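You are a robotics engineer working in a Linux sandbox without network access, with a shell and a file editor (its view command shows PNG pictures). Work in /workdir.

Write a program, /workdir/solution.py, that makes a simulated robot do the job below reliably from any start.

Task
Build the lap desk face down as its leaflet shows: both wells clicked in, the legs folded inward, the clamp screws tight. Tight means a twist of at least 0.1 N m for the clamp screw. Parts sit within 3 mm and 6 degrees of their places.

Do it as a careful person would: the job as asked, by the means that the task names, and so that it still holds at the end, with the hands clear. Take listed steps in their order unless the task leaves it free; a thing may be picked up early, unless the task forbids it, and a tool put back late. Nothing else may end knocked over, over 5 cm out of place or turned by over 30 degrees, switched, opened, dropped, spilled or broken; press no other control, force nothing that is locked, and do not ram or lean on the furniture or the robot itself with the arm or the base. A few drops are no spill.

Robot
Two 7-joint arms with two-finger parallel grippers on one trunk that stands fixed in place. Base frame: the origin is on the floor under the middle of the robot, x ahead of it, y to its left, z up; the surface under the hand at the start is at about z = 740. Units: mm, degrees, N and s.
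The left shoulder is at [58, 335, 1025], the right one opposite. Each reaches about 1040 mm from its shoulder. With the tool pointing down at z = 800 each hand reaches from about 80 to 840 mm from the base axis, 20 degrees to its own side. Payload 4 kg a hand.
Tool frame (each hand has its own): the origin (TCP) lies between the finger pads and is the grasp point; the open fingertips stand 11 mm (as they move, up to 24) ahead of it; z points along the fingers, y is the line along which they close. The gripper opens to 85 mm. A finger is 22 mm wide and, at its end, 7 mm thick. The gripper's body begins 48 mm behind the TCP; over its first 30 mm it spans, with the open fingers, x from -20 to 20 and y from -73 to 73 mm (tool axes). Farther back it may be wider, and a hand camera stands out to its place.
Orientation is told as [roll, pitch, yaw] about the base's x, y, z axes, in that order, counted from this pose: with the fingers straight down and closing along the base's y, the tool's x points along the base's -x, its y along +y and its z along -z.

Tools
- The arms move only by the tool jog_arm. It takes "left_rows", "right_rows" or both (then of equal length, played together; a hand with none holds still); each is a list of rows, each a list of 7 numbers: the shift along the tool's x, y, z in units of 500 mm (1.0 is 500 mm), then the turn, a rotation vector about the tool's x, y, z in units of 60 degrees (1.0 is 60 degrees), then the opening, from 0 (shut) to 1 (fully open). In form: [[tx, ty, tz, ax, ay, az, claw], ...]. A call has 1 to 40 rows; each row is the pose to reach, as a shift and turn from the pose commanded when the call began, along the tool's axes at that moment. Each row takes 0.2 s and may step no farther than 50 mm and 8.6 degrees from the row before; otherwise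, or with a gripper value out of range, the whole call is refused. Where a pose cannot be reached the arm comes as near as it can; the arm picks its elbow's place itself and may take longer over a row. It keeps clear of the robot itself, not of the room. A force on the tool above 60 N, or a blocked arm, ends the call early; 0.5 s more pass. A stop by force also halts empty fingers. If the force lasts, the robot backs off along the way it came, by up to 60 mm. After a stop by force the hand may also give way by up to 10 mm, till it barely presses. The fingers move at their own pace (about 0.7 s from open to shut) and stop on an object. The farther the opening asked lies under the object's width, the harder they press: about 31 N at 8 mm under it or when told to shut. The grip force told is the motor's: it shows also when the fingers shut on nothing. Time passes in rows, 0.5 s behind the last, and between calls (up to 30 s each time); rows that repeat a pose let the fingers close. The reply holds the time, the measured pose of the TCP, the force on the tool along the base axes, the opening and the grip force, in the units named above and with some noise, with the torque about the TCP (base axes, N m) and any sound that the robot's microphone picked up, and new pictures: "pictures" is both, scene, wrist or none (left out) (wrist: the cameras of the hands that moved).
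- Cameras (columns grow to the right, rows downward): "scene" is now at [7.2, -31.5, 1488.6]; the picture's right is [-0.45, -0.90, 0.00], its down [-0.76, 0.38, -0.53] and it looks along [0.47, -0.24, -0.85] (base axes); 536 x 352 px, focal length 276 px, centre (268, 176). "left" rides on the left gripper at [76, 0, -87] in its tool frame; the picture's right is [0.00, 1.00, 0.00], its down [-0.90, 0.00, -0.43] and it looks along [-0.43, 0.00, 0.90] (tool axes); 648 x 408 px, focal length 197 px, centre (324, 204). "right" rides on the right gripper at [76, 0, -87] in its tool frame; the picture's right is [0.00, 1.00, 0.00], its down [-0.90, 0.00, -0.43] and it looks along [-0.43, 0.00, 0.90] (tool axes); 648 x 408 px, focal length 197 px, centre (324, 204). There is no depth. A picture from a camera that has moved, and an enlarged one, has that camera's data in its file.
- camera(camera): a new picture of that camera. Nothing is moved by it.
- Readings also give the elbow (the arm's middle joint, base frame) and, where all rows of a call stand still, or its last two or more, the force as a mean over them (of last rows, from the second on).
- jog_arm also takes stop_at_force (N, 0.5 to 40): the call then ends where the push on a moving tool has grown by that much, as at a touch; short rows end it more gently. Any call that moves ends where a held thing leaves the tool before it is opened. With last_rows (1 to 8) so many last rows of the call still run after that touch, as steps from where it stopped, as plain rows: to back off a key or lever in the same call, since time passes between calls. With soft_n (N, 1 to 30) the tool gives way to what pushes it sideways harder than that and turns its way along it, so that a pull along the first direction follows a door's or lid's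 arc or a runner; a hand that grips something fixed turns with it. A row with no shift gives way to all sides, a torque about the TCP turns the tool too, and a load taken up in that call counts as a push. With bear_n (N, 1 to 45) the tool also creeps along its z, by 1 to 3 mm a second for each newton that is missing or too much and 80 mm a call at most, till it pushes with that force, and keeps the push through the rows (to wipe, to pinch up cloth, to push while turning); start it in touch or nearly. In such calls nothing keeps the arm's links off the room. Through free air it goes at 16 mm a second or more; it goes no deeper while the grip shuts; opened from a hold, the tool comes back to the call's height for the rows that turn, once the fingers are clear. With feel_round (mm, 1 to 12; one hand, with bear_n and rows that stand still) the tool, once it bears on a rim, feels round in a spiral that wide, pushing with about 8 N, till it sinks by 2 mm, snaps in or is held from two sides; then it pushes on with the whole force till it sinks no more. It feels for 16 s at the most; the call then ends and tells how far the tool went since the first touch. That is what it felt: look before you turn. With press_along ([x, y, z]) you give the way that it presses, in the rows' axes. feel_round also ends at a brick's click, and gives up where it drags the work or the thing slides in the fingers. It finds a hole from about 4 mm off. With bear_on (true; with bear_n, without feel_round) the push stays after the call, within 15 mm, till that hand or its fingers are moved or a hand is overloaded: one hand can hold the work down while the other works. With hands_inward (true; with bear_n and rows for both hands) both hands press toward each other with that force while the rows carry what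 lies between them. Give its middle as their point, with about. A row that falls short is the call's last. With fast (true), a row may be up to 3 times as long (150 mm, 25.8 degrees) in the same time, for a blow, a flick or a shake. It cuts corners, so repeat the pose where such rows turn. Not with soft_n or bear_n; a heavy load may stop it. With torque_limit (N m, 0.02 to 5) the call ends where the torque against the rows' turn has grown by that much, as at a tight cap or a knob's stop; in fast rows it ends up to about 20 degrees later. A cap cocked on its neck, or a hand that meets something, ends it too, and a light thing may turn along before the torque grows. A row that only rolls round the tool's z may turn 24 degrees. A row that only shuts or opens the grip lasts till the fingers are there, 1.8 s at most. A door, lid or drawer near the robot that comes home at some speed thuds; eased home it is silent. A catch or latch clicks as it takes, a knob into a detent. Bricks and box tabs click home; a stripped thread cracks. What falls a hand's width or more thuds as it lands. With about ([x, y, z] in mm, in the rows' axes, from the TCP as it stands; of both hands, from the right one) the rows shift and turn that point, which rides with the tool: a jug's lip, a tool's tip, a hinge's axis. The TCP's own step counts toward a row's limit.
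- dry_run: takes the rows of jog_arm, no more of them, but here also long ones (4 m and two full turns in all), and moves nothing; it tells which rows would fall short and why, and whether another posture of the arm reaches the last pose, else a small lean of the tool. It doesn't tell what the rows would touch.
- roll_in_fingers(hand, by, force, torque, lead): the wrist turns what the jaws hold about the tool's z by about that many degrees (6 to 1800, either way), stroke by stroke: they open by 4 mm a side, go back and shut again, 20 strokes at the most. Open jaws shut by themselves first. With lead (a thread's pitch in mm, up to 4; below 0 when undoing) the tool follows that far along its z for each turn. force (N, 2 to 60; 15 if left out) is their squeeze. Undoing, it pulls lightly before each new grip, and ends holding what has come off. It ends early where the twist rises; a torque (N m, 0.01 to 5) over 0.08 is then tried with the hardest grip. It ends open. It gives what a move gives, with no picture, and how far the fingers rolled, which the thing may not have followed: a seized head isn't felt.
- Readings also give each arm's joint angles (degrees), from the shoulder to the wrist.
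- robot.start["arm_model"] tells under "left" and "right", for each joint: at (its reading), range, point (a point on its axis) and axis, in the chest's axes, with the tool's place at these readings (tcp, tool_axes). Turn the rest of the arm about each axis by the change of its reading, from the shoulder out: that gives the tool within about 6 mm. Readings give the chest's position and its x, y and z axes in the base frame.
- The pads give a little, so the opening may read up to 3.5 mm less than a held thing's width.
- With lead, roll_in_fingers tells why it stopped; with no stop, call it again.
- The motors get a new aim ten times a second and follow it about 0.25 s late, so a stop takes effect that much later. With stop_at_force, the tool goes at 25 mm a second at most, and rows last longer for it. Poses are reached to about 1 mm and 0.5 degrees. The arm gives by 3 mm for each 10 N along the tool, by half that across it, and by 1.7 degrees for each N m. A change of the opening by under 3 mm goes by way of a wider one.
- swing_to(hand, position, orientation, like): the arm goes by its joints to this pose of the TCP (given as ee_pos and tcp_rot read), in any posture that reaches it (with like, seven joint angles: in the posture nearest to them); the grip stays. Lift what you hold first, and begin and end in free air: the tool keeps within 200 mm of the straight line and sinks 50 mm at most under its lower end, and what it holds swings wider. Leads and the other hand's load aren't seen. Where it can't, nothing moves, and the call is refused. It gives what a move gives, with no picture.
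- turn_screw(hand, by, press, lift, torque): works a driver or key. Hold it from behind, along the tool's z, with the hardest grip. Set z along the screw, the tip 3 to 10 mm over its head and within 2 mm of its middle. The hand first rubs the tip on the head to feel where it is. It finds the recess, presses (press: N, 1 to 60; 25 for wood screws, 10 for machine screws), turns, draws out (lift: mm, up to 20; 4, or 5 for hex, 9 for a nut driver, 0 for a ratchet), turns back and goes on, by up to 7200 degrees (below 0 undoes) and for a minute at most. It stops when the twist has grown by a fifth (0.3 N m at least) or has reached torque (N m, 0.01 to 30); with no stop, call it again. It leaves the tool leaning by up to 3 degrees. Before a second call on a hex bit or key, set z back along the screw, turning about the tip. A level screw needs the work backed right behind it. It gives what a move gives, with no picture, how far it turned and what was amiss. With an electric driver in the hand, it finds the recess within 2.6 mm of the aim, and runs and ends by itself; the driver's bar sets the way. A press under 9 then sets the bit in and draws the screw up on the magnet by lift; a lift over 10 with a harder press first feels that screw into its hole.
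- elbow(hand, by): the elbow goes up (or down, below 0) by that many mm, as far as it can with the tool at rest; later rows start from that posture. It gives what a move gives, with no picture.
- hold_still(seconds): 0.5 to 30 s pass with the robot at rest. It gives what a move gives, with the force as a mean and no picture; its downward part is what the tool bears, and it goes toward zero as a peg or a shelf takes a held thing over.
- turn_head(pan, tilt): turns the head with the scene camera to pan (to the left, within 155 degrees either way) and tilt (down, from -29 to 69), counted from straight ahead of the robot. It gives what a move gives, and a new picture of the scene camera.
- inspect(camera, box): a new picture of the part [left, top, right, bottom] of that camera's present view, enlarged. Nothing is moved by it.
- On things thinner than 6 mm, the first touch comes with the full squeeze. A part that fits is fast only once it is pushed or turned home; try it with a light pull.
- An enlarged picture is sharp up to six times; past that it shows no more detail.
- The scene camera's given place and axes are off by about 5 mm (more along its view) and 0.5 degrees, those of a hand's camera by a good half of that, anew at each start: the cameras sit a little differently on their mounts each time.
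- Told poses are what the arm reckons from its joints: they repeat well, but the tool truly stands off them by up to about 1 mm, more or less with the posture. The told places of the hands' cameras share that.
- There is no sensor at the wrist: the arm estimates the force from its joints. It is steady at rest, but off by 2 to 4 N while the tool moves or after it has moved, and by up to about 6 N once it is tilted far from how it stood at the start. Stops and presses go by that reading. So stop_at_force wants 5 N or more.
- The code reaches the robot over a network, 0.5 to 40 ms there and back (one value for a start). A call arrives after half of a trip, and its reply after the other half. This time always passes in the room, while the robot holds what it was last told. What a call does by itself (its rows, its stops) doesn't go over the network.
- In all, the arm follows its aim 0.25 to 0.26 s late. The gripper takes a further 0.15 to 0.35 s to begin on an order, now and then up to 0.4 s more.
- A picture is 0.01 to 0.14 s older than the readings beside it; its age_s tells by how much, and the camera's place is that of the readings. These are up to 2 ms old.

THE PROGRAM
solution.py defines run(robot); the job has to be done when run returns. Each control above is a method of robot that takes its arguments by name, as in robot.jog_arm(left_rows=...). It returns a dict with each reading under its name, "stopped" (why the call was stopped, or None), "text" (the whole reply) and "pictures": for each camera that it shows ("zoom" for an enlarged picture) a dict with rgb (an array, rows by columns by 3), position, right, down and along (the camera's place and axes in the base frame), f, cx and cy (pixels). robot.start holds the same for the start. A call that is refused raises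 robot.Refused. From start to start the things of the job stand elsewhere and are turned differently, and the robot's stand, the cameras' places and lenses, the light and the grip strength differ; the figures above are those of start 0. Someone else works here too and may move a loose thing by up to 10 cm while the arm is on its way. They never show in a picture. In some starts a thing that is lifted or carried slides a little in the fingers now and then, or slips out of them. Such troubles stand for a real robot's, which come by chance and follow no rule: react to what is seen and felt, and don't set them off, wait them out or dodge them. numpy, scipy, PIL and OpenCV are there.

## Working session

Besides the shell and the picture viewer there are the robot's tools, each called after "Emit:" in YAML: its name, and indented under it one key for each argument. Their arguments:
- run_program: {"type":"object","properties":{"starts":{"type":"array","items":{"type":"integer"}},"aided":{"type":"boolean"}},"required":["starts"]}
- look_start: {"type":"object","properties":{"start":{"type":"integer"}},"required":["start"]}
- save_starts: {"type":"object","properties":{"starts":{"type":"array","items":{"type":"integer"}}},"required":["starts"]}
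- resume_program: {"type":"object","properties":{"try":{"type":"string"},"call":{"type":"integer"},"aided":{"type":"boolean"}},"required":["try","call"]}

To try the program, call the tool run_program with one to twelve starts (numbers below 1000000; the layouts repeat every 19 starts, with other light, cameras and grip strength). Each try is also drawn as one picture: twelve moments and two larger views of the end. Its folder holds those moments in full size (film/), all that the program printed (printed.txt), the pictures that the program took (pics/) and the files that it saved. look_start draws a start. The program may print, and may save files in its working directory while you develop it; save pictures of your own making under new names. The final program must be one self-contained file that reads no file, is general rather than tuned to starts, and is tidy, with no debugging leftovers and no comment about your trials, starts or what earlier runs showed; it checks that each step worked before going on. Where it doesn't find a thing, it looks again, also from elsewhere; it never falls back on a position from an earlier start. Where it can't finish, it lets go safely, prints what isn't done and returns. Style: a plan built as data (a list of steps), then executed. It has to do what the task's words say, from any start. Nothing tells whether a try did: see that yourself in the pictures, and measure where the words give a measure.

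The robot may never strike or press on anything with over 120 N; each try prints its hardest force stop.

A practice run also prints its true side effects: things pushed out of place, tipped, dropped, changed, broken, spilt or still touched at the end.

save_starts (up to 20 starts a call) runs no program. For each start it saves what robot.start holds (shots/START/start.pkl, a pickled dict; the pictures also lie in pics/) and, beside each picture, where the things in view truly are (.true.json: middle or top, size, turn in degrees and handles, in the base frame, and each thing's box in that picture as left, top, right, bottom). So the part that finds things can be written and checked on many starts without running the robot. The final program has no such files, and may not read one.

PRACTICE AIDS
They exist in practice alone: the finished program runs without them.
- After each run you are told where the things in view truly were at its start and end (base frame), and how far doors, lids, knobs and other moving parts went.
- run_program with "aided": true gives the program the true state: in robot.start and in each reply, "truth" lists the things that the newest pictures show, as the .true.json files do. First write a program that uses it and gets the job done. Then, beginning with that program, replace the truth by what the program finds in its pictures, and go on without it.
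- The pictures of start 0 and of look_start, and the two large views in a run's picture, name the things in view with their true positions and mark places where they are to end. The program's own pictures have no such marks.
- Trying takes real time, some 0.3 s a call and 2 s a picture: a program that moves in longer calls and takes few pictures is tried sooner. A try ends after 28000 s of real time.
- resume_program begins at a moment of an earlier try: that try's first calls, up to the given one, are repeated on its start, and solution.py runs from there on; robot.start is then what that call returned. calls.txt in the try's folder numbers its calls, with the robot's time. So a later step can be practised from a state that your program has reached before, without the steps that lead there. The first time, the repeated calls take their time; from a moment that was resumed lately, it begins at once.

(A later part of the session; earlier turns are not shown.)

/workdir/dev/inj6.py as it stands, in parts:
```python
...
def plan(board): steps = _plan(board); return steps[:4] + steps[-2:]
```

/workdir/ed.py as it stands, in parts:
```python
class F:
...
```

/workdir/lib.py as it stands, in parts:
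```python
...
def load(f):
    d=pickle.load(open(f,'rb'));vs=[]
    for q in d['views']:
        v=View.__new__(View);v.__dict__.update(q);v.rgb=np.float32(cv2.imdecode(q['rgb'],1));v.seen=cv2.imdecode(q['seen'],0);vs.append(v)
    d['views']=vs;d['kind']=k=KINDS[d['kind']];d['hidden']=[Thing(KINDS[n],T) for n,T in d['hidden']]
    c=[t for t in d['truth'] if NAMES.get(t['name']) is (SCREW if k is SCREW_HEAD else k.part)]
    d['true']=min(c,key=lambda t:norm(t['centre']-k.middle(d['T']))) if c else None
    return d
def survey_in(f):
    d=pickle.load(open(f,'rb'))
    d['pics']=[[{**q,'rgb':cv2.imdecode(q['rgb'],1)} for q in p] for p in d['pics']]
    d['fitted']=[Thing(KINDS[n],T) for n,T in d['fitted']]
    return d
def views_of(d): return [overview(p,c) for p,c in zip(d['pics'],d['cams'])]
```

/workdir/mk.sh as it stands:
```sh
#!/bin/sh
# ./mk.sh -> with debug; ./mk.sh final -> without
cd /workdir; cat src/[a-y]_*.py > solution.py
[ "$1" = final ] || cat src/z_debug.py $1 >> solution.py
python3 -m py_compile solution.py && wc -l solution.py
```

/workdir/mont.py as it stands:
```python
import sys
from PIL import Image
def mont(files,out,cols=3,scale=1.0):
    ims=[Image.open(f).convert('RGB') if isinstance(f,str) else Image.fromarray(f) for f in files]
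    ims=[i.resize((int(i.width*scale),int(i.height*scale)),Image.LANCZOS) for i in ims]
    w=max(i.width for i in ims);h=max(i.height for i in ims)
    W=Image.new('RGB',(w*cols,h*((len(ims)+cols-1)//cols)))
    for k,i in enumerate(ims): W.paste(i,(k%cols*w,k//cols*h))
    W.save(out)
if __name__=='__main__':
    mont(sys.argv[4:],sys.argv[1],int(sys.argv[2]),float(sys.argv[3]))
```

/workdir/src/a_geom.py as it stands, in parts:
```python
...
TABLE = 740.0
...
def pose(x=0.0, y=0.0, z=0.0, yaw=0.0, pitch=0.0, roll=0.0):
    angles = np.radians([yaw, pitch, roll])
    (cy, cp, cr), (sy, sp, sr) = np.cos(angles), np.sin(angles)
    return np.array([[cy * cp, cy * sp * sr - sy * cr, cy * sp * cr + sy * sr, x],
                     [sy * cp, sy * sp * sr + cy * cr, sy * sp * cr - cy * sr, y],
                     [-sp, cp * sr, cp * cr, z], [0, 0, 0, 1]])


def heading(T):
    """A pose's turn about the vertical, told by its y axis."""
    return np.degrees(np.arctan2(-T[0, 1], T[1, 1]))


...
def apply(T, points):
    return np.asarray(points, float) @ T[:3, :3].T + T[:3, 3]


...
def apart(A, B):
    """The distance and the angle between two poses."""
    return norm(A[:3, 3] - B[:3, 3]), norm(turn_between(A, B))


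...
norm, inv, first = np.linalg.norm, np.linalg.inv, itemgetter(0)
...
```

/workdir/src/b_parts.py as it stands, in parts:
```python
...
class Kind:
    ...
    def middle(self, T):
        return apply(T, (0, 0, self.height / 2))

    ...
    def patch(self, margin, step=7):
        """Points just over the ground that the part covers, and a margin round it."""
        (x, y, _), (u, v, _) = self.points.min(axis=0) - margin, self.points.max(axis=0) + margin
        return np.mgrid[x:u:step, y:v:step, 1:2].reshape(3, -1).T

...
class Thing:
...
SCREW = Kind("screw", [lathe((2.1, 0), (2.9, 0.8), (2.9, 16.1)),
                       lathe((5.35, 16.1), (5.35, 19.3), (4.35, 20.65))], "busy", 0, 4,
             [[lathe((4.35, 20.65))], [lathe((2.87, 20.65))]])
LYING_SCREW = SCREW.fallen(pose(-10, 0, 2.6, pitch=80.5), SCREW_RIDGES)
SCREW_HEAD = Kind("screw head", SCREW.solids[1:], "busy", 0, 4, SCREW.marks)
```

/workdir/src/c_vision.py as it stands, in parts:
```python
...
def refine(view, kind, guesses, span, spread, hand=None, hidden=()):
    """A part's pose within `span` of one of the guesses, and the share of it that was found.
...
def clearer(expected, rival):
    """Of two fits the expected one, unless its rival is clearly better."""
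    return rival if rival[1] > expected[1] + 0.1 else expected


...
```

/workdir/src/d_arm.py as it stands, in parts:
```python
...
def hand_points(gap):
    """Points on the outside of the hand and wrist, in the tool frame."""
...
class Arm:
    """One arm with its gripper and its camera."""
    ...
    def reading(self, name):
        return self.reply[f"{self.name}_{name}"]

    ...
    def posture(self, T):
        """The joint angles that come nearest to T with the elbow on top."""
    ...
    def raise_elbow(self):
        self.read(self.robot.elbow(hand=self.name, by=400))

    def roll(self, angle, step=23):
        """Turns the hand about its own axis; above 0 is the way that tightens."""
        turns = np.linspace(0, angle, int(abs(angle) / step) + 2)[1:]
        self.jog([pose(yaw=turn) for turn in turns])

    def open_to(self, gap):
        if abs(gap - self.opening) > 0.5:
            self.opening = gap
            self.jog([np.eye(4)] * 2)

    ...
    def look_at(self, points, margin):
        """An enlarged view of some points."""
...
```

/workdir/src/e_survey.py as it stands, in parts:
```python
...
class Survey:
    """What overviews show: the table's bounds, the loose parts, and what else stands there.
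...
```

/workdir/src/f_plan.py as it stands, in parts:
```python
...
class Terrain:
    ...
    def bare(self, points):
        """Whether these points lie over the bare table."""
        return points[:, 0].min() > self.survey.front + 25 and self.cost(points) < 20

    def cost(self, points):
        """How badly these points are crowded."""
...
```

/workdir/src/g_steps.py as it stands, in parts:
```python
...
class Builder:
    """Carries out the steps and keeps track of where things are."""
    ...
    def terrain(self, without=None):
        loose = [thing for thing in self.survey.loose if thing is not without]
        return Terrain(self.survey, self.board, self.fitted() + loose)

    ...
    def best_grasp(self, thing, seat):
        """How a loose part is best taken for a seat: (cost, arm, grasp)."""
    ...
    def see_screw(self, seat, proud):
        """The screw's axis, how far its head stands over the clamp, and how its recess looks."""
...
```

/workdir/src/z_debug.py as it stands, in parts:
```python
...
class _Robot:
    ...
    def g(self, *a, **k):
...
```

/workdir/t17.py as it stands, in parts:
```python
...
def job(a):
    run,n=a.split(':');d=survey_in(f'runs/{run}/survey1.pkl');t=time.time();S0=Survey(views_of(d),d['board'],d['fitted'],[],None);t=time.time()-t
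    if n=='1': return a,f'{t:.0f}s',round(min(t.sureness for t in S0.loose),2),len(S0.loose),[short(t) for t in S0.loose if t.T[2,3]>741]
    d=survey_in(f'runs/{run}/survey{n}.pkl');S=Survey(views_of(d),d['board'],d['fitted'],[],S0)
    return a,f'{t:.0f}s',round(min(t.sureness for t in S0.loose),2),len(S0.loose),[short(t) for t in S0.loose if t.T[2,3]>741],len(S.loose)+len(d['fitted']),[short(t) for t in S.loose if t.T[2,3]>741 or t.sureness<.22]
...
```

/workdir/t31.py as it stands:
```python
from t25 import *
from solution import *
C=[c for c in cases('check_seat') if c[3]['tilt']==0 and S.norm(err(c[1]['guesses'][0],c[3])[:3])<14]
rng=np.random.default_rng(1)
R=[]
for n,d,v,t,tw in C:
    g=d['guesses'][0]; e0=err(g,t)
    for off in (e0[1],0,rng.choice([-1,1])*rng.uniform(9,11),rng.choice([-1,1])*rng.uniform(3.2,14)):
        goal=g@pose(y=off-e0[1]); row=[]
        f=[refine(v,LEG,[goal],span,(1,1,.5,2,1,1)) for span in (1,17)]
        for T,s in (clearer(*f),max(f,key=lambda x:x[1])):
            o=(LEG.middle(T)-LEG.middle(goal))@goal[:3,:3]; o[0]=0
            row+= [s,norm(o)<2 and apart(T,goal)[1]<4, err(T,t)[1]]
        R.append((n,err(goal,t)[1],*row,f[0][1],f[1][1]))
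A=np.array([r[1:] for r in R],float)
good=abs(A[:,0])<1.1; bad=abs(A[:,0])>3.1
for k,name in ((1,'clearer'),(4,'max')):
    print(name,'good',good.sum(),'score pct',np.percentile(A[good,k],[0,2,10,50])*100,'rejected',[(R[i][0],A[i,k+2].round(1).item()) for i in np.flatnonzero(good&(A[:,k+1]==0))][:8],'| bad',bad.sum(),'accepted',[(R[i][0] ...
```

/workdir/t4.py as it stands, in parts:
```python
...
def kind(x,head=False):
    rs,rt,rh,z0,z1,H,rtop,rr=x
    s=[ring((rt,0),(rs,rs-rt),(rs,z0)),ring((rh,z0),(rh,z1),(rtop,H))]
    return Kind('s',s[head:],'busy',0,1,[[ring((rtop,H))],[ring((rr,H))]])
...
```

```bash
cd /workdir && cat > t34.py <<'E'
import pickle,numpy as np
R=pickle.load(open('v/elb.pkl','rb'))
# sequences of stand_over/pull_up (tighten) followed by the rise
out=[];cur=[]
for i,r in enumerate(R):
    if r[2] in('stand_over','pull_up','tighten'): cur.append(r)
    else:
        if len(cur)>30:
            m=min(cur,key=lambda r:r[4]); out.append((m[4],r[4],cur[-1][5],cur[0][0],cur[-1][8][:2],cur[-1][10],[x[7] for x in cur[8::12]],cur[-1][7],r[7]))
        cur=[]
print(len(out))
for o in sorted(out,key=lambda o:min(o[:2]))[:16]: print(o)
print()
for o in sorted(out,key=lambda o:-abs(o[7]))[:10]: print(o)
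E
python3 t34.py; grep -n "#5[2-4][0-9] " runs/045_start128/log.txt | grep " r " | cut -c1-190 | head -30
```

```text
58
(105, 99, 290, '045_start128', [502.0, -104.0], -177, [61.7, 61.2, 61.1, 60.9, -34.0, -34.0, -44.4], -67.4, -73.4)
(126, 124, 240, '045_start129', [503.0, -280.0], -180, [63.5, 59.0, 58.6, 57.0, -10.1, -8.9, -10.6, 18.1], -34.9, -37.3)
(153, 150, 211, '045_start137', [481.0, -244.0], 175, [62.4, 60.8, 60.4, 58.5, 55.3, 53.7, -7.1], -18.2, -19.2)
(174, 204, 225, '034_start46', [389.0, -233.0], 176, [-1.3, 47.3, 43.8, 43.9, 44.1, 44.3, 7.2, 1.2], -4.9, -5.2)
(181, 183, 213, '034_start42', [485.0, -243.0], 176, [57.8, 59.1, 58.6, 55.5, 56.6, 59.5, -7.6], -7.8, -8.1)
(192, 212, 242, '045_start125', [360.0, -286.0], -178, [-0.3, 40.6, 37.8, 37.9, 38.3, 38.4, 29.4], -8.5, -9.6)
(195, 194, 222, '045_start124', [397.0, -230.0], -177, [56.5, 48.5, 48.5, 50.2, -7.9, -7.5, -8.1], -7.2, -7.7)
(197, 233, 254, '034_start45', [391.0, -178.0], 179, [-0.4, 51.7, 51.5, 51.9, 51.7, 51.8, 8.5], -4.5, -4.8)
(200, 200, 229, '034_start40', [452.0, -217.0], -177, [63.7, 50.2, 50.1, 49.9, -7.5, -7.9, -8.6], -7.7, -8.1)
(204, 205, 243, '045_start125', [465.0, -282.0], -177, [0.1, -7.3, -10.1, -10.7, -11.0, -11.0, -10.4, 12.9], -11.0, -11.7)
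(207, 206, 243, '034_start49', [466.0, -282.0], -178, [-1.3, -8.9, -8.9, -9.2, -9.4, -9.3, -9.4], -10.7, -11.2)
(208, 234, 253, '045_start121', [391.0, -176.0], 180, [-1.0, 51.7, 52.2, 51.6, 51.5, 51.7, 51.5], -3.6, -3.8)
(219, 209, 238, '045_start126', [296.0, -219.0], -177, [36.8, 31.3, 29.6, 30.1, -4.0, -2.8, -5.0], -4.7, -8.1)
(210, 211, 232, '045_start126', [402.0, -216.0], -177, [58.1, 47.0, 47.0, 47.1, 47.3, 47.3, -2.1], -4.6, -4.9)
(216, 213, 230, '034_start40', [347.0, -223.0], -177, [48.3, 42.3, 42.3, 42.6, 42.5, 42.5, 0.0], -2.8, -3.2)
(217, 215, 240, '034_start41', [423.0, -199.0], 175, [63.8, 56.4, 51.7, 53.2, 53.0, -6.3, -5.6, 7.6], -6.2, -6.6)

(296, 277, 391, '045_start124', [280.0, 70.0], 3, [53.4, 21.8, 27.3, 23.7, 24.0, 24.0, -71.9], -78.4, -85.0)
(277, 269, 399, '045_start126', [388.0, 89.0], 3, [57.5, 57.4, 57.1, 56.7, -38.5, -38.6, -75.4], -76.8, -81.4)
(256, 247, 386, '045_start137', [403.0, 68.0], -4, [60.3, 60.2, 60.3, 59.6, -35.6, -36.1, -55.3], -74.7, -79.6)
(257, 248, 387, '034_start42', [402.0, 68.0], -4, [61.9, 46.2, 46.0, 46.3, -48.9, -49.7, -69.7, -60.1], -74.3, -79.1)
(298, 278, 399, '034_start46', [306.0, 78.0], -4, [54.3, 41.7, -52.2, -52.2, -52.1, -52.2, -52.0], -74.1, -80.7)
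(263, 255, 391, '034_start46', [408.0, 71.0], -4, [61.3, 45.3, 45.4, 45.4, 45.7, 45.5, -46.8], -73.0, -78.2)
(289, 284, 427, '034_start44', [448.0, 53.0], -4, [52.8, 52.4, 52.5, 52.3, 52.5, -32.8, 46.4], -72.9, -77.4)
(314, 307, 419, '034_start45', [395.0, 128.0], -1, [53.8, 53.7, -42.1, -42.0, -42.2, -42.1, -62.4], -72.4, -76.1)
(280, 261, 413, '034_start49', [349.0, 19.0], 3, [57.3, 21.2, 21.1, 21.8, 18.6, 17.3, -51.2], -71.9, -79.0)
(281, 261, 414, '045_start125', [347.0, 18.0], 3, [59.9, 12.7, 17.7, 11.4, -57.2, -57.0, -55.2], -71.9, -79.3)
701: 924.1 #520    r jog_a 6x[0.0, 0.0, 0.0, 0.0, 0.0, 135.0, 0.0]  p[502.1, -105.0, 796.4] r[0.2, -0.1, 47.7] F[-0.5, -0.7, -0.9] T0.24 g10.5/33.9 q3,7=61.7,-114.3 ey-24
702: 925.4 #521    r jog_a 2x[0.0, 0.0, 0.0, 0.0, 0.0, 0.0, 19.0]  p[502.2, -104.9, 796.5] r[0.2, -0.1, 47.8] F[-0.5, 0.8, -0.3] T0.2 g19.1/0.0 q3,7=61.6,-114.3 ey-25
703: 927.6 #522    r jog_a 6x[0.0, 0.0, 0.0, -0.0, -0.0, -135.0, 19.0]  p[503.2, -105.2, 797.1] r[0.1, 0.0, -176.8] F[-1.4, 1.1, 0.1] T-0.02 g19.1/0.1 q3,7=-33.2,-50.4 ey-300
704: 928.9 #523    r jog_a 2x[0.0, 0.0, 0.0, 0.0, 0.0, 0.0, 0.0]  p[502.5, -105.0, 796.8] r[0.0, 0.0, -176.9] F[-0.9, 0.6, -0.1] T0.0 g10.7/33.8 q3,7=-33.1,-50.5 ey-300
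705: 931.1 #524    r jog_a 6x[0.0, 0.0, 0.0, 0.0, 0.0, 135.0, 0.0]  p[502.6, -104.9, 796.7] r[-0.1, 0.0, 47.9] F[-2.2, -2.1, -0.8] T-0.01 g10.7/33.6 q3,7=61.5,-114.5 ey-25
706: 932.4 #525    r jog_a 2x[0.0, 0.0, 0.0, 0.0, 0.0, 0.0, 19.0]  p[502.6, -105.0, 796.7] r[-0.1, 0.0, 47.9] F[0.3, -0.9, -0.6] T-0.04 g19.5/0.1 q3,7=61.4,-114.6 ey-25
707: 934.5 #526    r jog_a 6x[0.0, 0.0, 0.0, -0.0, -0.0, -135.0, 19.0]  p[502.5, -104.6, 797.1] r[-0.2, 0.1, -177.2] F[-0.3, -0.9, -1.7] T0.01 g19.5/0.2 q3,7=-33.1,-50.7 ey-300
708: 935.9 #527    r jog_a 2x[0.0, 0.0, 0.0, 0.0, 0.0, 0.0, 0.0]  p[502.6, -104.7, 796.7] r[-0.2, 0.1, -177.3] F[-0.3, -0.8, -1.3] T0.07 g10.5/34.0 q3,7=-32.9,-50.6 ey-300
709: 938.0 #528    r jog_a 6x[0.0, 0.0, 0.0, 0.0, 0.0, 135.0, 0.0]  p[502.3, -104.5, 796.6] r[0.0, 0.1, 47.8] F[-2.1, -2.2, -0.4] T0.16 g10.5/34.2 q3,7=61.6,-114.7 ey-24
710: 939.6 #529    r jog_a 2x[0.0, 0.0, 0.0, 0.0, 0.0, 0.0, 19.0]  p[502.3, -104.6, 796.6] r[0.0, 0.1, 47.8] F[-0.4, -1.1, 0.2] T0.1 g19.1/0.0 q3,7=61.4,-114.8 ey-25
711: 941.8 #530    r jog_a 6x[0.0, 0.0, 0.0, -0.0, -0.0, -135.0, 19.0]  p[502.8, -105.5, 796.4] r[-0.1, 0.2, -177.1] F[0.3, -0.9, 0.6] T0.0 g19.1/0.1 q3,7=-33.3,-50.9 ey-301
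712: 943.4 #531    r jog_a 2x[0.0, 0.0, 0.0, 0.0, 0.0, 0.0, 0.0]  p[502.9, -104.8, 796.5] r[-0.1, 0.2, -177.1] F[0.9, -0.5, 1.5] T-0.04 g10.7/33.3 q3,7=-33.2,-50.8 ey-300
713: 945.5 #532    r jog_a 6x[0.0, 0.0, 0.0, 0.0, 0.0, 135.0, 0.0]  p[501.9, -104.8, 796.4] r[0.2, 0.0, 47.7] F[-1.9, -1.4, -0.8] T0.01 g10.7/34.0 q3,7=61.2,-114.6 ey-26
714: 947.0 #533    r jog_a 2x[0.0, 0.0, 0.0, 0.0, 0.0, 0.0, 19.0]  p[502.7, -104.8, 796.4] r[0.3, 0.0, 47.9] F[-0.6, -0.8, -0.7] T0.02 g19.5/0.0 q3,7=61.0,-114.6 ey-27
715: 949.2 #534    r jog_a 6x[0.0, 0.0, 0.0, -0.0, -0.0, -135.0, 19.0]  p[502.5, -104.3, 796.8] r[0.0, 0.0, -177.1] F[-0.4, -0.2, -1.0] T-0.12 g19.5/0.1 q3,7=-33.5,-50.9 ey-300
716: 950.7 #535    r jog_a 2x[0.0, 0.0, 0.0, 0.0, 0.0, 0.0, 0.0]  p[502.6, -104.1, 796.8] r[0.0, -0.1, -177.2] F[-0.4, 1.0, -1.2] T-0.16 g10.5/34.0 q3,7=-33.4,-50.9 ey-300
717: 952.9 #536    r jog_a 6x[0.0, 0.0, 0.0, 0.0, 0.0, 135.0, 0.0]  p[502.2, -104.6, 796.7] r[0.1, 0.1, 47.6] F[-2.2, -1.7, -0.9] T0.14 g10.5/33.3 q3,7=61.4,-114.9 ey-25
718: 954.0 #537    r jog_a 2x[0.0, 0.0, 0.0, 0.0, 0.0, 0.0, 19.0]  p[502.2, -104.6, 796.8] r[0.0, 0.1, 47.7] F[-0.4, -1.1, 0.0] T0.1 g19.1/0.1 q3,7=61.2,-114.9 ey-26
719: 956.3 #538    r jog_a 6x[0.0, 0.0, 0.0, -0.0, -0.0, -135.0, 19.0]  p[503.3, -104.9, 796.8] r[0.2, 0.2, -177.1] F[-0.9, 0.2, -0.6] T0.01 g19.1/0.1 q3,7=-33.6,-51.4 ey-300
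723: 958.1 #541    r jog_a 2x[0.0, 0.0, 0.0, 0.0, 0.0, 0.0, 0.0]  p[502.9, -104.6, 796.5] r[0.1, 0.1, -177.2] F[-0.6, 0.9, 0.0] T-0.05 g10.7/33.4 q3,7=-33.6,-51.4 ey-300
724: 960.6 #542    r jog_a 6x[0.0, 0.0, 0.0, 0.0, 0.0, 135.0, 0.0]  p[502.4, -104.5, 796.2] r[0.1, -0.2, 47.8] F[-1.8, -1.0, -0.3] T-0.06 g10.7/34.1 q3,7=61.1,-114.5 ey-26
725: 961.7 #543    r jog_a 2x[0.0, 0.0, 0.0, 0.0, 0.0, 0.0, 19.0]  p[503.0, -105.1, 796.4] r[0.1, -0.2, 47.8] F[-0.1, 0.0, 0.1] T0.0 g19.5/0.1 q3,7=61.0,-114.5 ey-27
726: 964.0 #544    r jog_a 6x[0.0, 0.0, 0.0, -0.0, -0.0, -135.0, 19.0]  p[502.8, -104.9, 796.5] r[0.1, 0.1, -177.3] F[-0.2, 0.0, 0.2] T0.14 g19.5/0.1 q3,7=-33.2,-51.1 ey-299
727: 965.3 #545    r jog_a 2x[0.0, 0.0, 0.0, 0.0, 0.0, 0.0, 0.0]  p[502.5, -103.9, 796.4] r[0.0, 0.1, -177.3] F[0.5, 3.2, 0.3] T0.1 g10.5/34.4 q3,7=-33.1,-51.1 ey-299
728: 967.5 #546    r jog_a 6x[0.0, 0.0, 0.0, 0.0, 0.0, 135.0, 0.0]  p[502.0, -105.0, 796.3] r[0.2, 0.0, 47.8] F[-2.1, -2.2, 0.1] T0.04 g10.5/33.6 q3,7=61.1,-114.6 ey-26
729: 968.8 #547    r jog_a 2x[0.0, 0.0, 0.0, 0.0, 0.0, 0.0, 19.0]  p[502.6, -104.9, 796.5] r[0.2, 0.0, 47.6] F[-0.5, -0.8, 0.5] T0.02 g19.1/0.1 q3,7=60.9,-114.9 ey-27
730: 971.1 #548    r jog_a 6x[0.0, 0.0, 0.0, -0.0, -0.0, -135.0, 19.0]  p[503.0, -105.2, 796.7] r[0.1, 0.0, -177.2] F[-0.1, -0.1, 0.4] T-0.14 g19.5/0.1 q3,7=-33.7,-51.2 ey-301
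731: 972.4 #549    r jog_a 2x[0.0, 0.0, 0.0, 0.0, 0.0, 0.0, 0.0]  p[502.9, -105.0, 796.5] r[0.1, 0.0, -177.3] F[-0.1, 0.1, -0.6] T-0.17 g10.7/33.9 q3,7=-33.6,-51.2 ey-301
```

```bash
cd /workdir && python3 - <<'E'
import pickle
R=pickle.load(open('v/elb.pkl','rb'))
for run,a,b in (('045_start128',575,622),('045_start129',765,804)):
    print(run,[(r[1],r[3][:2],r[7],r[4]) for r in R if r[0]==run and a<=r[1]<=b])
E
grep -h -B1 " elbow " runs/045_start12[4-9]/log.txt | grep -v "^--" | cut -c1-230 | sed -n 1,24p
```

```text
045_start128 [(575, 'jo', -34.1, 192), (578, 'jo', -33.9, 192), (579, 'jo', 60.5, 467), (580, 'jo', 60.4, 467), (581, 'jo', -34.2, 192), (584, 'jo', -34.2, 193), (585, 'jo', 60.6, 467), (586, 'jo', 60.4, 466), (587, 'jo', -34.1, 191), (590, 'jo', -34.0, 192), (591, 'jo', -22.5, 224), (592, 'jo', -22.5, 224), (593, 'jo', -53.4, 139), (596, 'jo', -53.2, 139), (597, 'jo', 41.7, 407), (598, 'jo', 41.6, 407), (599, 'jo', -25.0, 218), (602, 'jo', -24.9, 218), (603, 'jo', -11.9, 255), (604, 'jo', -11.9, 255), (605, 'jo', -44.5, 163), (608, 'jo', -44.4, 163), (609, 'jo', -41.4, 171), (610, 'jo', -37.8, 182), (611, 'jo', -35.3, 190), (612, 'jo', -32.2, 197), (613, 'jo', -29.5, 205), (614, 'jo', -29.5, 205), (615, 'jo', -67.4, 105), (618, 'jo', -73.4, 99), (619, 'el', -17.9, 224), (620, 'sw', -3.2, 145), (621, 'jo', -3.2, 145)]
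045_start129 [(765, 'jo', -10.3, 204), (768, 'jo', -10.2, 205), (769, 'jo', 2.2, 241), (770, 'jo', 2.2, 241), (771, 'jo', -12.2, 198), (774, 'jo', -12.2, 198), (775, 'jo', 56.5, 419), (776, 'jo', 56.3, 418), (777, 'jo', -10.6, 203), (780, 'jo', -10.6, 203), (781, 'jo', 57.8, 424), (782, 'jo', 57.6, 423), (783, 'jo', -8.9, 208), (786, 'jo', -9.0, 208), (787, 'jo', -5.8, 217), (788, 'jo', -2.3, 228), (789, 'jo', 1.0, 238), (790, 'jo', 4.3, 248), (791, 'jo', 7.7, 258), (792, 'jo', 11.0, 267), (793, 'jo', 14.7, 279), (794, 'jo', 18.1, 290), (795, 'jo', 21.5, 300), (796, 'jo', 24.0, 309), (797, 'jo', 24.0, 309), (798, 'jo', -34.9, 126), (801, 'jo', -37.3, 124), (802, 'el', -22.4, 169), (803, 'sw', -3.3, 193), (804, 'jo', -3.2, 193)]
   0.0 #2 == look_over_table
   1.3 #3    r elbow  {'by': 400} p[466.7, -278.0, 1085.3] r[0.0, 0.0, 0.1] F[-0.1, 0.2, 0.4] T0.11 g85.1/0.1 q3,7=-38.9,162.3 ey-380 right hand out of reach, approached as far as the arm can: row 1
   2.6 #4    r jog_a 4x[0.0, 0.0, 0.0, 0.0, 0.0, 10.2, 85.0]  p[466.9, -278.3, 1085.1] r[0.0, 0.0, -10.3] F[0.1, -0.4, 0.1] T0.05 g85.1/0.2 q3,7=-36.8,152.6 ey-376
   4.6 #5    r elbow  {'by': 400} p[466.8, -278.4, 1085.2] r[0.0, 0.0, -10.2] F[0.6, -0.4, -1.1] T-0.02 g85.1/0.0 q3,7=-0.8,162.5 ey-324 right hand out of reach, approached as far as the arm can: row 1
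   9.8 #7    r jog_a 3x[0.0, 0.0, 0.0, -0.0, 0.0, -0.0, 85.0]  p[479.7, -365.2, 1179.7] r[0.0, 0.2, -90.0] F[1.0, -1.4, -0.6] T0.0 g85.1/0.1 q3,7=1.0,95.3 ey-344
  10.6 #8    l elbow  {'by': 400} p[449.7, 96.5, 1060.1] r[0.0, 0.0, 0.1] F[0.6, -1.5, 0.0] T-0.02 g85.1/0.0 q3,7=-18.7,143.1 ey288 left hand out of reach, approached as far as the arm can: row 1
 582.0 #328    r jog_a 9x[-0.0, 0.0, -88.0, -0.0, -0.0, 0.0, 19.0]  p[384.7, 75.7, 884.3] r[0.1, -0.1, 3.2] F[0.7, 0.3, -0.3] T-0.08 g18.5/0.1 q3,7=-65.5,94.1 ey-229
 584.5 #329    r elbow  {'by': 400} p[384.5, 75.9, 883.9] r[0.1, -0.1, 3.2] F[0.8, 0.0, -1.0] T-0.05 g18.5/0.1 q3,7=-13.3,124.3 ey-157 right hand out of reach, approached as far as the arm can: row 1
 815.6 #455    r jog_a 10x[-0.0, 0.0, -93.2, 0.0, 0.0, -0.0, 19.0]  p[280.6, 70.3, 889.5] r[0.1, 0.0, 3.2] F[0.6, -0.4, -2.3] T-0.06 g19.2/0.0 q3,7=-85.0,69.9 ey-216
 818.6 #456    r elbow  {'by': 400} p[280.2, 70.4, 889.6] r[0.0, 0.0, 3.2] F[1.7, -1.3, -0.4] T-0.01 g19.2/0.2 q3,7=-16.0,113.0 ey-169 right hand out of reach, approached as far as the arm can: row 1
1296.4 #726    l jog_a 10x[0.0, 0.0, -93.9, -0.0, 0.0, -0.0, 19.0]  p[293.4, -234.3, 890.1] r[0.1, 0.1, -177.7] F[-0.5, -0.7, -1.2] T0.01 g18.5/0.0 q3,7=70.0,-39.2 ey-42
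1299.1 #727    l elbow  {'by': 400} p[293.2, -234.7, 890.5] r[0.1, 0.1, -177.7] F[-1.2, -1.7, -0.2] T0.09 g18.5/0.1 q3,7=11.9,-64.1 ey31 left hand out of reach, approached as far as the arm can: row 1
   0.0 #2 == look_over_table
   1.6 #3    r elbow  {'by': 400} p[522.0, -347.2, 995.5] r[0.0, -0.1, 0.0] F[1.2, 1.4, -0.7] T-0.04 g85.0/0.1 q3,7=27.8,-166.9 ey-286 right hand out of reach, approached as far as the arm can: row 1
  19.1 #7    r jog_a 3x[0.0, 0.0, 0.0, -0.0, 0.0, -0.0, 85.0]  p[480.2, -364.9, 1180.1] r[-0.1, -0.1, -90.2] F[0.7, 1.8, 0.0] T-0.08 g85.0/0.0 q3,7=-3.4,93.8 ey-349
  20.8 #8    l elbow  {'by': 400} p[524.7, 140.6, 985.3] r[0.0, 0.1, 0.0] F[0.4, 0.2, 1.2] T0.04 g85.0/0.0 q3,7=-11.2,153.3 ey281 left hand out of reach, approached as far as the arm can: row 1
 587.1 #326    r jog_a 8x[0.0, -0.0, -78.1, 0.0, -0.0, -0.0, 19.0]  p[449.8, 23.5, 874.9] r[0.1, 0.0, 3.0] F[1.2, 1.6, -1.1] T-0.21 g19.1/0.0 q3,7=-61.0,105.3 ey-271
 589.5 #327    r elbow  {'by': 400} p[449.5, 23.5, 874.5] r[0.1, 0.0, 3.0] F[1.2, 0.5, 1.3] T-0.21 g19.1/0.0 q3,7=-8.5,136.0 ey-176 right hand out of reach, approached as far as the arm can: row 1
 843.7 #457    r jog_a 10x[0.0, -0.0, -93.8, -0.0, -0.0, 0.0, 19.0]  p[346.3, 18.1, 890.1] r[0.1, 0.0, 2.7] F[1.7, -0.4, -0.7] T-0.3 g18.7/0.1 q3,7=-79.3,83.0 ey-285
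 846.6 #458    r elbow  {'by': 400} p[346.4, 18.2, 890.0] r[0.1, 0.0, 2.7] F[1.7, 0.6, -0.4] T0.0 g18.7/0.0 q3,7=-12.6,125.2 ey-196 right hand out of reach, approached as far as the arm can: row 1
1159.9 #639    l jog_a 6x[42.7, 0.1, -31.0, -0.0, -0.0, -0.0, 17.6]  p[539.8, -6.3, 848.5] r[0.4, 53.8, -98.4] F[-2.4, 1.6, 1.2] T-0.46 g17.9/0.2 q3,7=44.7,-119.2 ey-17
1160.7 #640    l elbow  {'by': 400} p[539.8, -6.2, 848.2] r[0.3, 53.9, -98.4] F[-2.4, 1.6, 1.6] T-0.42 g17.9/0.1 q3,7=44.7,-119.2 ey-17 left hand out of reach, approached as far as the arm can: row 1
   0.0 #2 == look_over_table
   2.3 #3    r elbow  {'by': 400} p[484.6, -247.6, 1005.5] r[0.1, -0.2, -0.2] F[0.4, 0.3, -0.8] T-0.27 g85.1/0.1 q3,7=-10.8,165.4 ey-328 right hand out of reach, approached as far as the arm can: row 1
```

```bash
cd /workdir && cat > t35.py <<'E'
from lib import *
import re
R={}
for f in sorted(sum((glob.glob(f'runs/{a}_*/log.txt') for a in '03[3-9] 04*'.split()),[])):
    r=f[:-8]; prev=''
    for l in open(f):
        m=re.search(r'SEE (\d+) check_seat (.*) s(\S+) mid',l)
        if m and m[2]!='leg' and 'check_seat '+m[2] not in prev and os.path.exists(f'{r}/see{m[1]}.pkl'):
            d=load(f'{r}/see{m[1]}.pkl'); k=d['kind']; goal=d['guesses'][0]; t=d['true']
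            ref=SCREW if k is SCREW_HEAD else k
            if t:
                e=norm((ref.middle(goal)-t['centre'])); good=e<2.2 and t['tilt']<4
                fits=[refine(d['views'][0],k,[goal],span,(1,1,.5,2*bool(k.period),1,1)) for span in (1,8)]
                ok=lambda T,s: bool(s>=k.least and norm(k.middle(T)-k.middle(goal))<2 and apart(T,goal)[1]<4)
                R.setdefault(k.name,[]).append((r[5:]+'/'+m[1],good,ok(*clearer(*fits)),ok(*max(fits,key=lambda x:x[1])),ok(*fits[1]),round(fits[0][1],2),round(fits[1][1],2),round(float(e),1)))
        prev=l
for k,v in R.items():
    print(k,len(v),'good',sum(x[1] for x in v),'wrong: clearer',sum(x[1]!=x[2] for x in v),'max',sum(x[1]!=x[3] for x in v),'wide',sum(x[1]!=x[4] for x in v))
    for x in v:
        if len({bool(x[1]),x[2],x[3],x[4]})>1: print('    ',x)
E
time python3 t35.py 2>&1 | cut -c1-150 | head -50; grep -c "== pull_up" runs/045_*/log.txt runs/034_*/log.txt | tr '\n' ' '
```

```text
pen well 80 good 64 wrong: clearer 2 max 2 wide 2
     ('045_start121/008', np.False_, True, True, True, 1.0, 1.0, 2.5)
     ('046_start121/008', np.False_, True, True, True, 1.0, 1.0, 2.4)
crayon well 74 good 60 wrong: clearer 2 max 2 wide 2
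     ('033_start5/031', np.False_, True, True, True, 0.91, 0.91, 2.6)
     ('037_start51/014', np.False_, True, True, True, 0.97, 0.97, 2.6)
clamp 198 good 177 wrong: clearer 4 max 4 wide 4
     ('033_start0/046', False, True, True, True, 0.88, 0.88, 0.9)
     ('033_start6/073', False, True, True, True, 0.83, 0.83, 1.0)
     ('033_start7/060', False, True, True, True, 0.87, 0.87, 0.6)
     ('037_start53/040', np.False_, True, True, True, 0.76, 0.76, 2.4)
screw head 175 good 163 wrong: clearer 0 max 0 wide 0
runs/045_start121/log.txt:4 runs/045_start124/log.txt:4 runs/045_start125/log.txt:4 runs/045_start126/log.txt:4 runs/045_start127/log.txt:4 runs/045_start128/log.txt:4 runs/045_start129/log.txt:4 runs/045_start130/log.txt:4 runs/045_start131/log.txt:4 runs/045_start132/log.txt:4 runs/045_start133/log.txt:0 runs/045_start137/log.txt:4 runs/034_start38/log.txt:4 runs/034_start39/log.txt:4 runs/034_start40/log.txt:4 runs/034_start41/log.txt:4 runs/034_start42/log.txt:4 runs/034_start43/log.txt:4 runs/034_start44/log.txt:4 runs/034_start45/log.txt:4 runs/034_start46/log.txt:4 runs/034_start47/log.txt:4 runs/034_start48/log.txt:4 runs/034_start49/log.txt:4 
real	0m21.655s
user	0m20.827s
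sys	0m0.572s
```

```bash
cd /workdir && cp -r src dev/src_046 && cat ed.py && cat > e20.py <<'E'
from ed import F
with F('g') as f:
    f.r('''        view = arm.look_at(apply(goal, kind.points), 12)
        spread = 1, 1, 0.5, 2 * bool(kind.period), 1, 1
        T, score = clearer(*(refine(view, kind, [goal], span, spread) for span in (1, 8)))
''','''        span = max(8, kind.radius / 6)
        view = arm.look_at(apply(goal, kind.points), span + 4)
        T, score = refine(view, kind, [goal], span, (1, 1, 0.5, 2 * bool(kind.period), 1, 1))
''')
    f.r('''    def pull_up(self, seat):''','''    def turn_back(self, angle):
        """Lets go of the head and turns back, which takes the elbow outward."""
        arm = self.arm
        arm.open_to(19)
        arm.roll(-angle)
        if arm.reading("elbow")[1] < self.survey.wall + 2 * ELBOW_ROOM:
            arm.raise_elbow()

    def pull_up(self, seat):''')
    f.r('''        arm.open_to(19)
        arm.roll(-12 * spells)
''','''        self.turn_back(0 if held else 12 * spells)
''')
    f.r('''                arm.open_to(19)
                arm.roll(-stroke)
''','''                self.turn_back(stroke)
''')
with F('d') as f:
    f.r('''def fingertips(gap):''','''ELBOW_ROOM = 88     # from the elbow's middle to a wall


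def fingertips(gap):''')
    f.r('''    def jog(self, offsets''','''    def rightmost(self, T):
        """How far to the right the elbow needs room at pose T; over a leaning hand it strays."""
        pan, lift = np.radians(self.posture(T)[:2])
        stray = min(40, 100 * norm(T[:2, 2]))
        return self.shoulder[1] + self.upper * np.sin(lift) * np.sin(pan) - ELBOW_ROOM - stray

    def jog(self, offsets''')
with F('f') as f:
    f.r('''    return strain if strain == np.inf else strain + terrain.cost(apply(T, hand_points(opening)))
''','''    if strain == np.inf or arm.rightmost(T) < terrain.survey.wall:
        return np.inf
    return strain + terrain.cost(apply(T, hand_points(opening)))
''')
with F('z') as f:
    f.r("        if name == 'pull_up': self.see_screw(a[0], 0)\n","")
E
python3 e20.py && ./mk.sh final && python3 lint.py; sed -i 's/max(f,key=lambda x:x\[1\])/f[1]/' t31.py; python3 t31.py
```

```text
class F:
    def __init__(s,n): import glob; s.f=glob.glob(f'/workdir/src/{n}_*.py')[0]; s.s=open(s.f).read()
    def __enter__(s): return s
    def __exit__(s,e,*a):
        if not e: open(s.f,'w').write(s.s)
    def r(s,a,b):
        assert s.s.count(a)==1,(s.s.count(a),a); s.s=s.s.replace(a,b)
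    def cut(s,a,b,new):
        assert s.s.count(a)==1,(s.s.count(a),a); i=s.s.index(a);j=s.s.index(b,i) if b else len(s.s); s.s=s.s[:i]+new+s.s[j:]
1513 solution.py
undefined []
unused ['__post_init__', '__init__', '_']
attrs never read []
long [] lines 1513
[]
clearer good 254 score pct [57.2 61.1 65.1 71.8] rejected [] | bad 304 accepted [('033_start5/041', 10.45, 0.59, 0.69)] misfit 2
max good 254 score pct [57.2 61.1 65.1 71.8] rejected [('046_start121/021', 1.9)] | bad 304 accepted [] misfit 0
```

```bash
cd /workdir && cat > e21.py <<'E'
from ed import F
with F('g') as f:
    f.r('''        held = arm.gap > 9.6
        self.turn_back(0 if held else 12 * spells)
        return held
''','''        if arm.gap < 9.6:
            self.turn_back(12 * spells)
            return False
        arm.open_to(19)
        return True
''')
E
python3 e21.py && ./mk.sh final && cat > t36.py <<'E'
from lib import *
import lib
rng=np.random.default_rng(0)
class Rb:
    def __init__(s,n): s.start=pickle.load(open(f'shots/{n}/start.pkl','rb'))
    def camera(s,camera): return s.start
orig=Arm.rightmost
res=[]
for run in ['045_start121','045_start124','045_start126','045_start128','045_start130','037_start51','034_start46']:
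    d=survey_in(f'runs/{run}/survey1.pkl'); B=Builder(Rb(int(run.split('start')[1])%19)); B.board=d['board']
    B.survey=Survey(views_of(d),d['board'],[],[],None)
    for a in B.arms: a.calibrated=True
    steps=plan(B.board); screws=[t for t in B.survey.loose if t.kind is SCREW]
    B.filled=[s.seat for s in steps[:8]]
    for k in range(5):
        p=screws[k%4].T[:2,3]+rng.uniform(-60,60,2)
        t=Thing(LYING_SCREW,pose(*p,TABLE,yaw=rng.uniform(0,360))); B.survey.loose=[t]
        if not B.terrain(t).bare(apply(t.T,LYING_SCREW.patch(10))): continue
        seat=steps[8+2*(k%4)].seat; row=[]
        for f in (lambda s,T:0,orig):
            Arm.rightmost=f; c,a,g=B.best_grasp(t,seat); row.append((round(float(c)),a and a.name[0],g and round(np.degrees(np.arccos(-g.T[2,2])))))
        res.append(row); print(run,p.round(),round(heading(t.T)),row if row[0]!=row[1] else row[0])
E
time python3 t36.py
```

```text
1515 solution.py
045_start121 [547. 161.] 15 (31, 'r', 0)
045_start121 [ 662. -106.] -164 (76, 'l', 54)
045_start121 [574. 133.] -97 (32, 'r', 0)
045_start124 [316. 219.] -165 (16, 'r', 54)
045_start124 [425. 184.] 10 (30, 'r', 0)
045_start124 [476. 130.] -127 (19, 'l', 54)
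045_start124 [497. 106.] -1 (30, 'r', 0)
045_start124 [413. 198.] -126 (30, 'r', 0)
045_start126 [517. 143.] 112 (30, 'r', 0)
045_start126 [455. 250.] -24 (32, 'l', 0)
045_start126 [482.  87.] 116 (33, 'r', 0)
045_start126 [610. -72.] 141 (16, 'r', 54)
045_start128 [ 603. -132.] -77 [(16, 'r', 54), (30, 'r', 0)]
045_start128 [ 599. -210.] 162 (30, 'r', 0)
045_start130 [628. 125.] 33 (87, 'l', 0)
045_start130 [ 723. -154.] -118 [(16, 'r', 54), (30, 'r', 0)]
045_start130 [537.  68.] 131 (41, 'r', 0)Traceback (most recent call last):
  File "/workdir/t36.py", line 16, in <module>
    p=screws[k%4].T[:2,3]+rng.uniform(-60,60,2)
      ~~~~~~^^^^^
IndexError: list index out of range

real	0m25.645s
user	0m26.726s
sys	0m0.365s
```

```bash
cd /workdir && ./mk.sh; df -h /workdir | tail -1
```

```text
1633 solution.py
/dev/vda        252G   12G   70G  14% /
```

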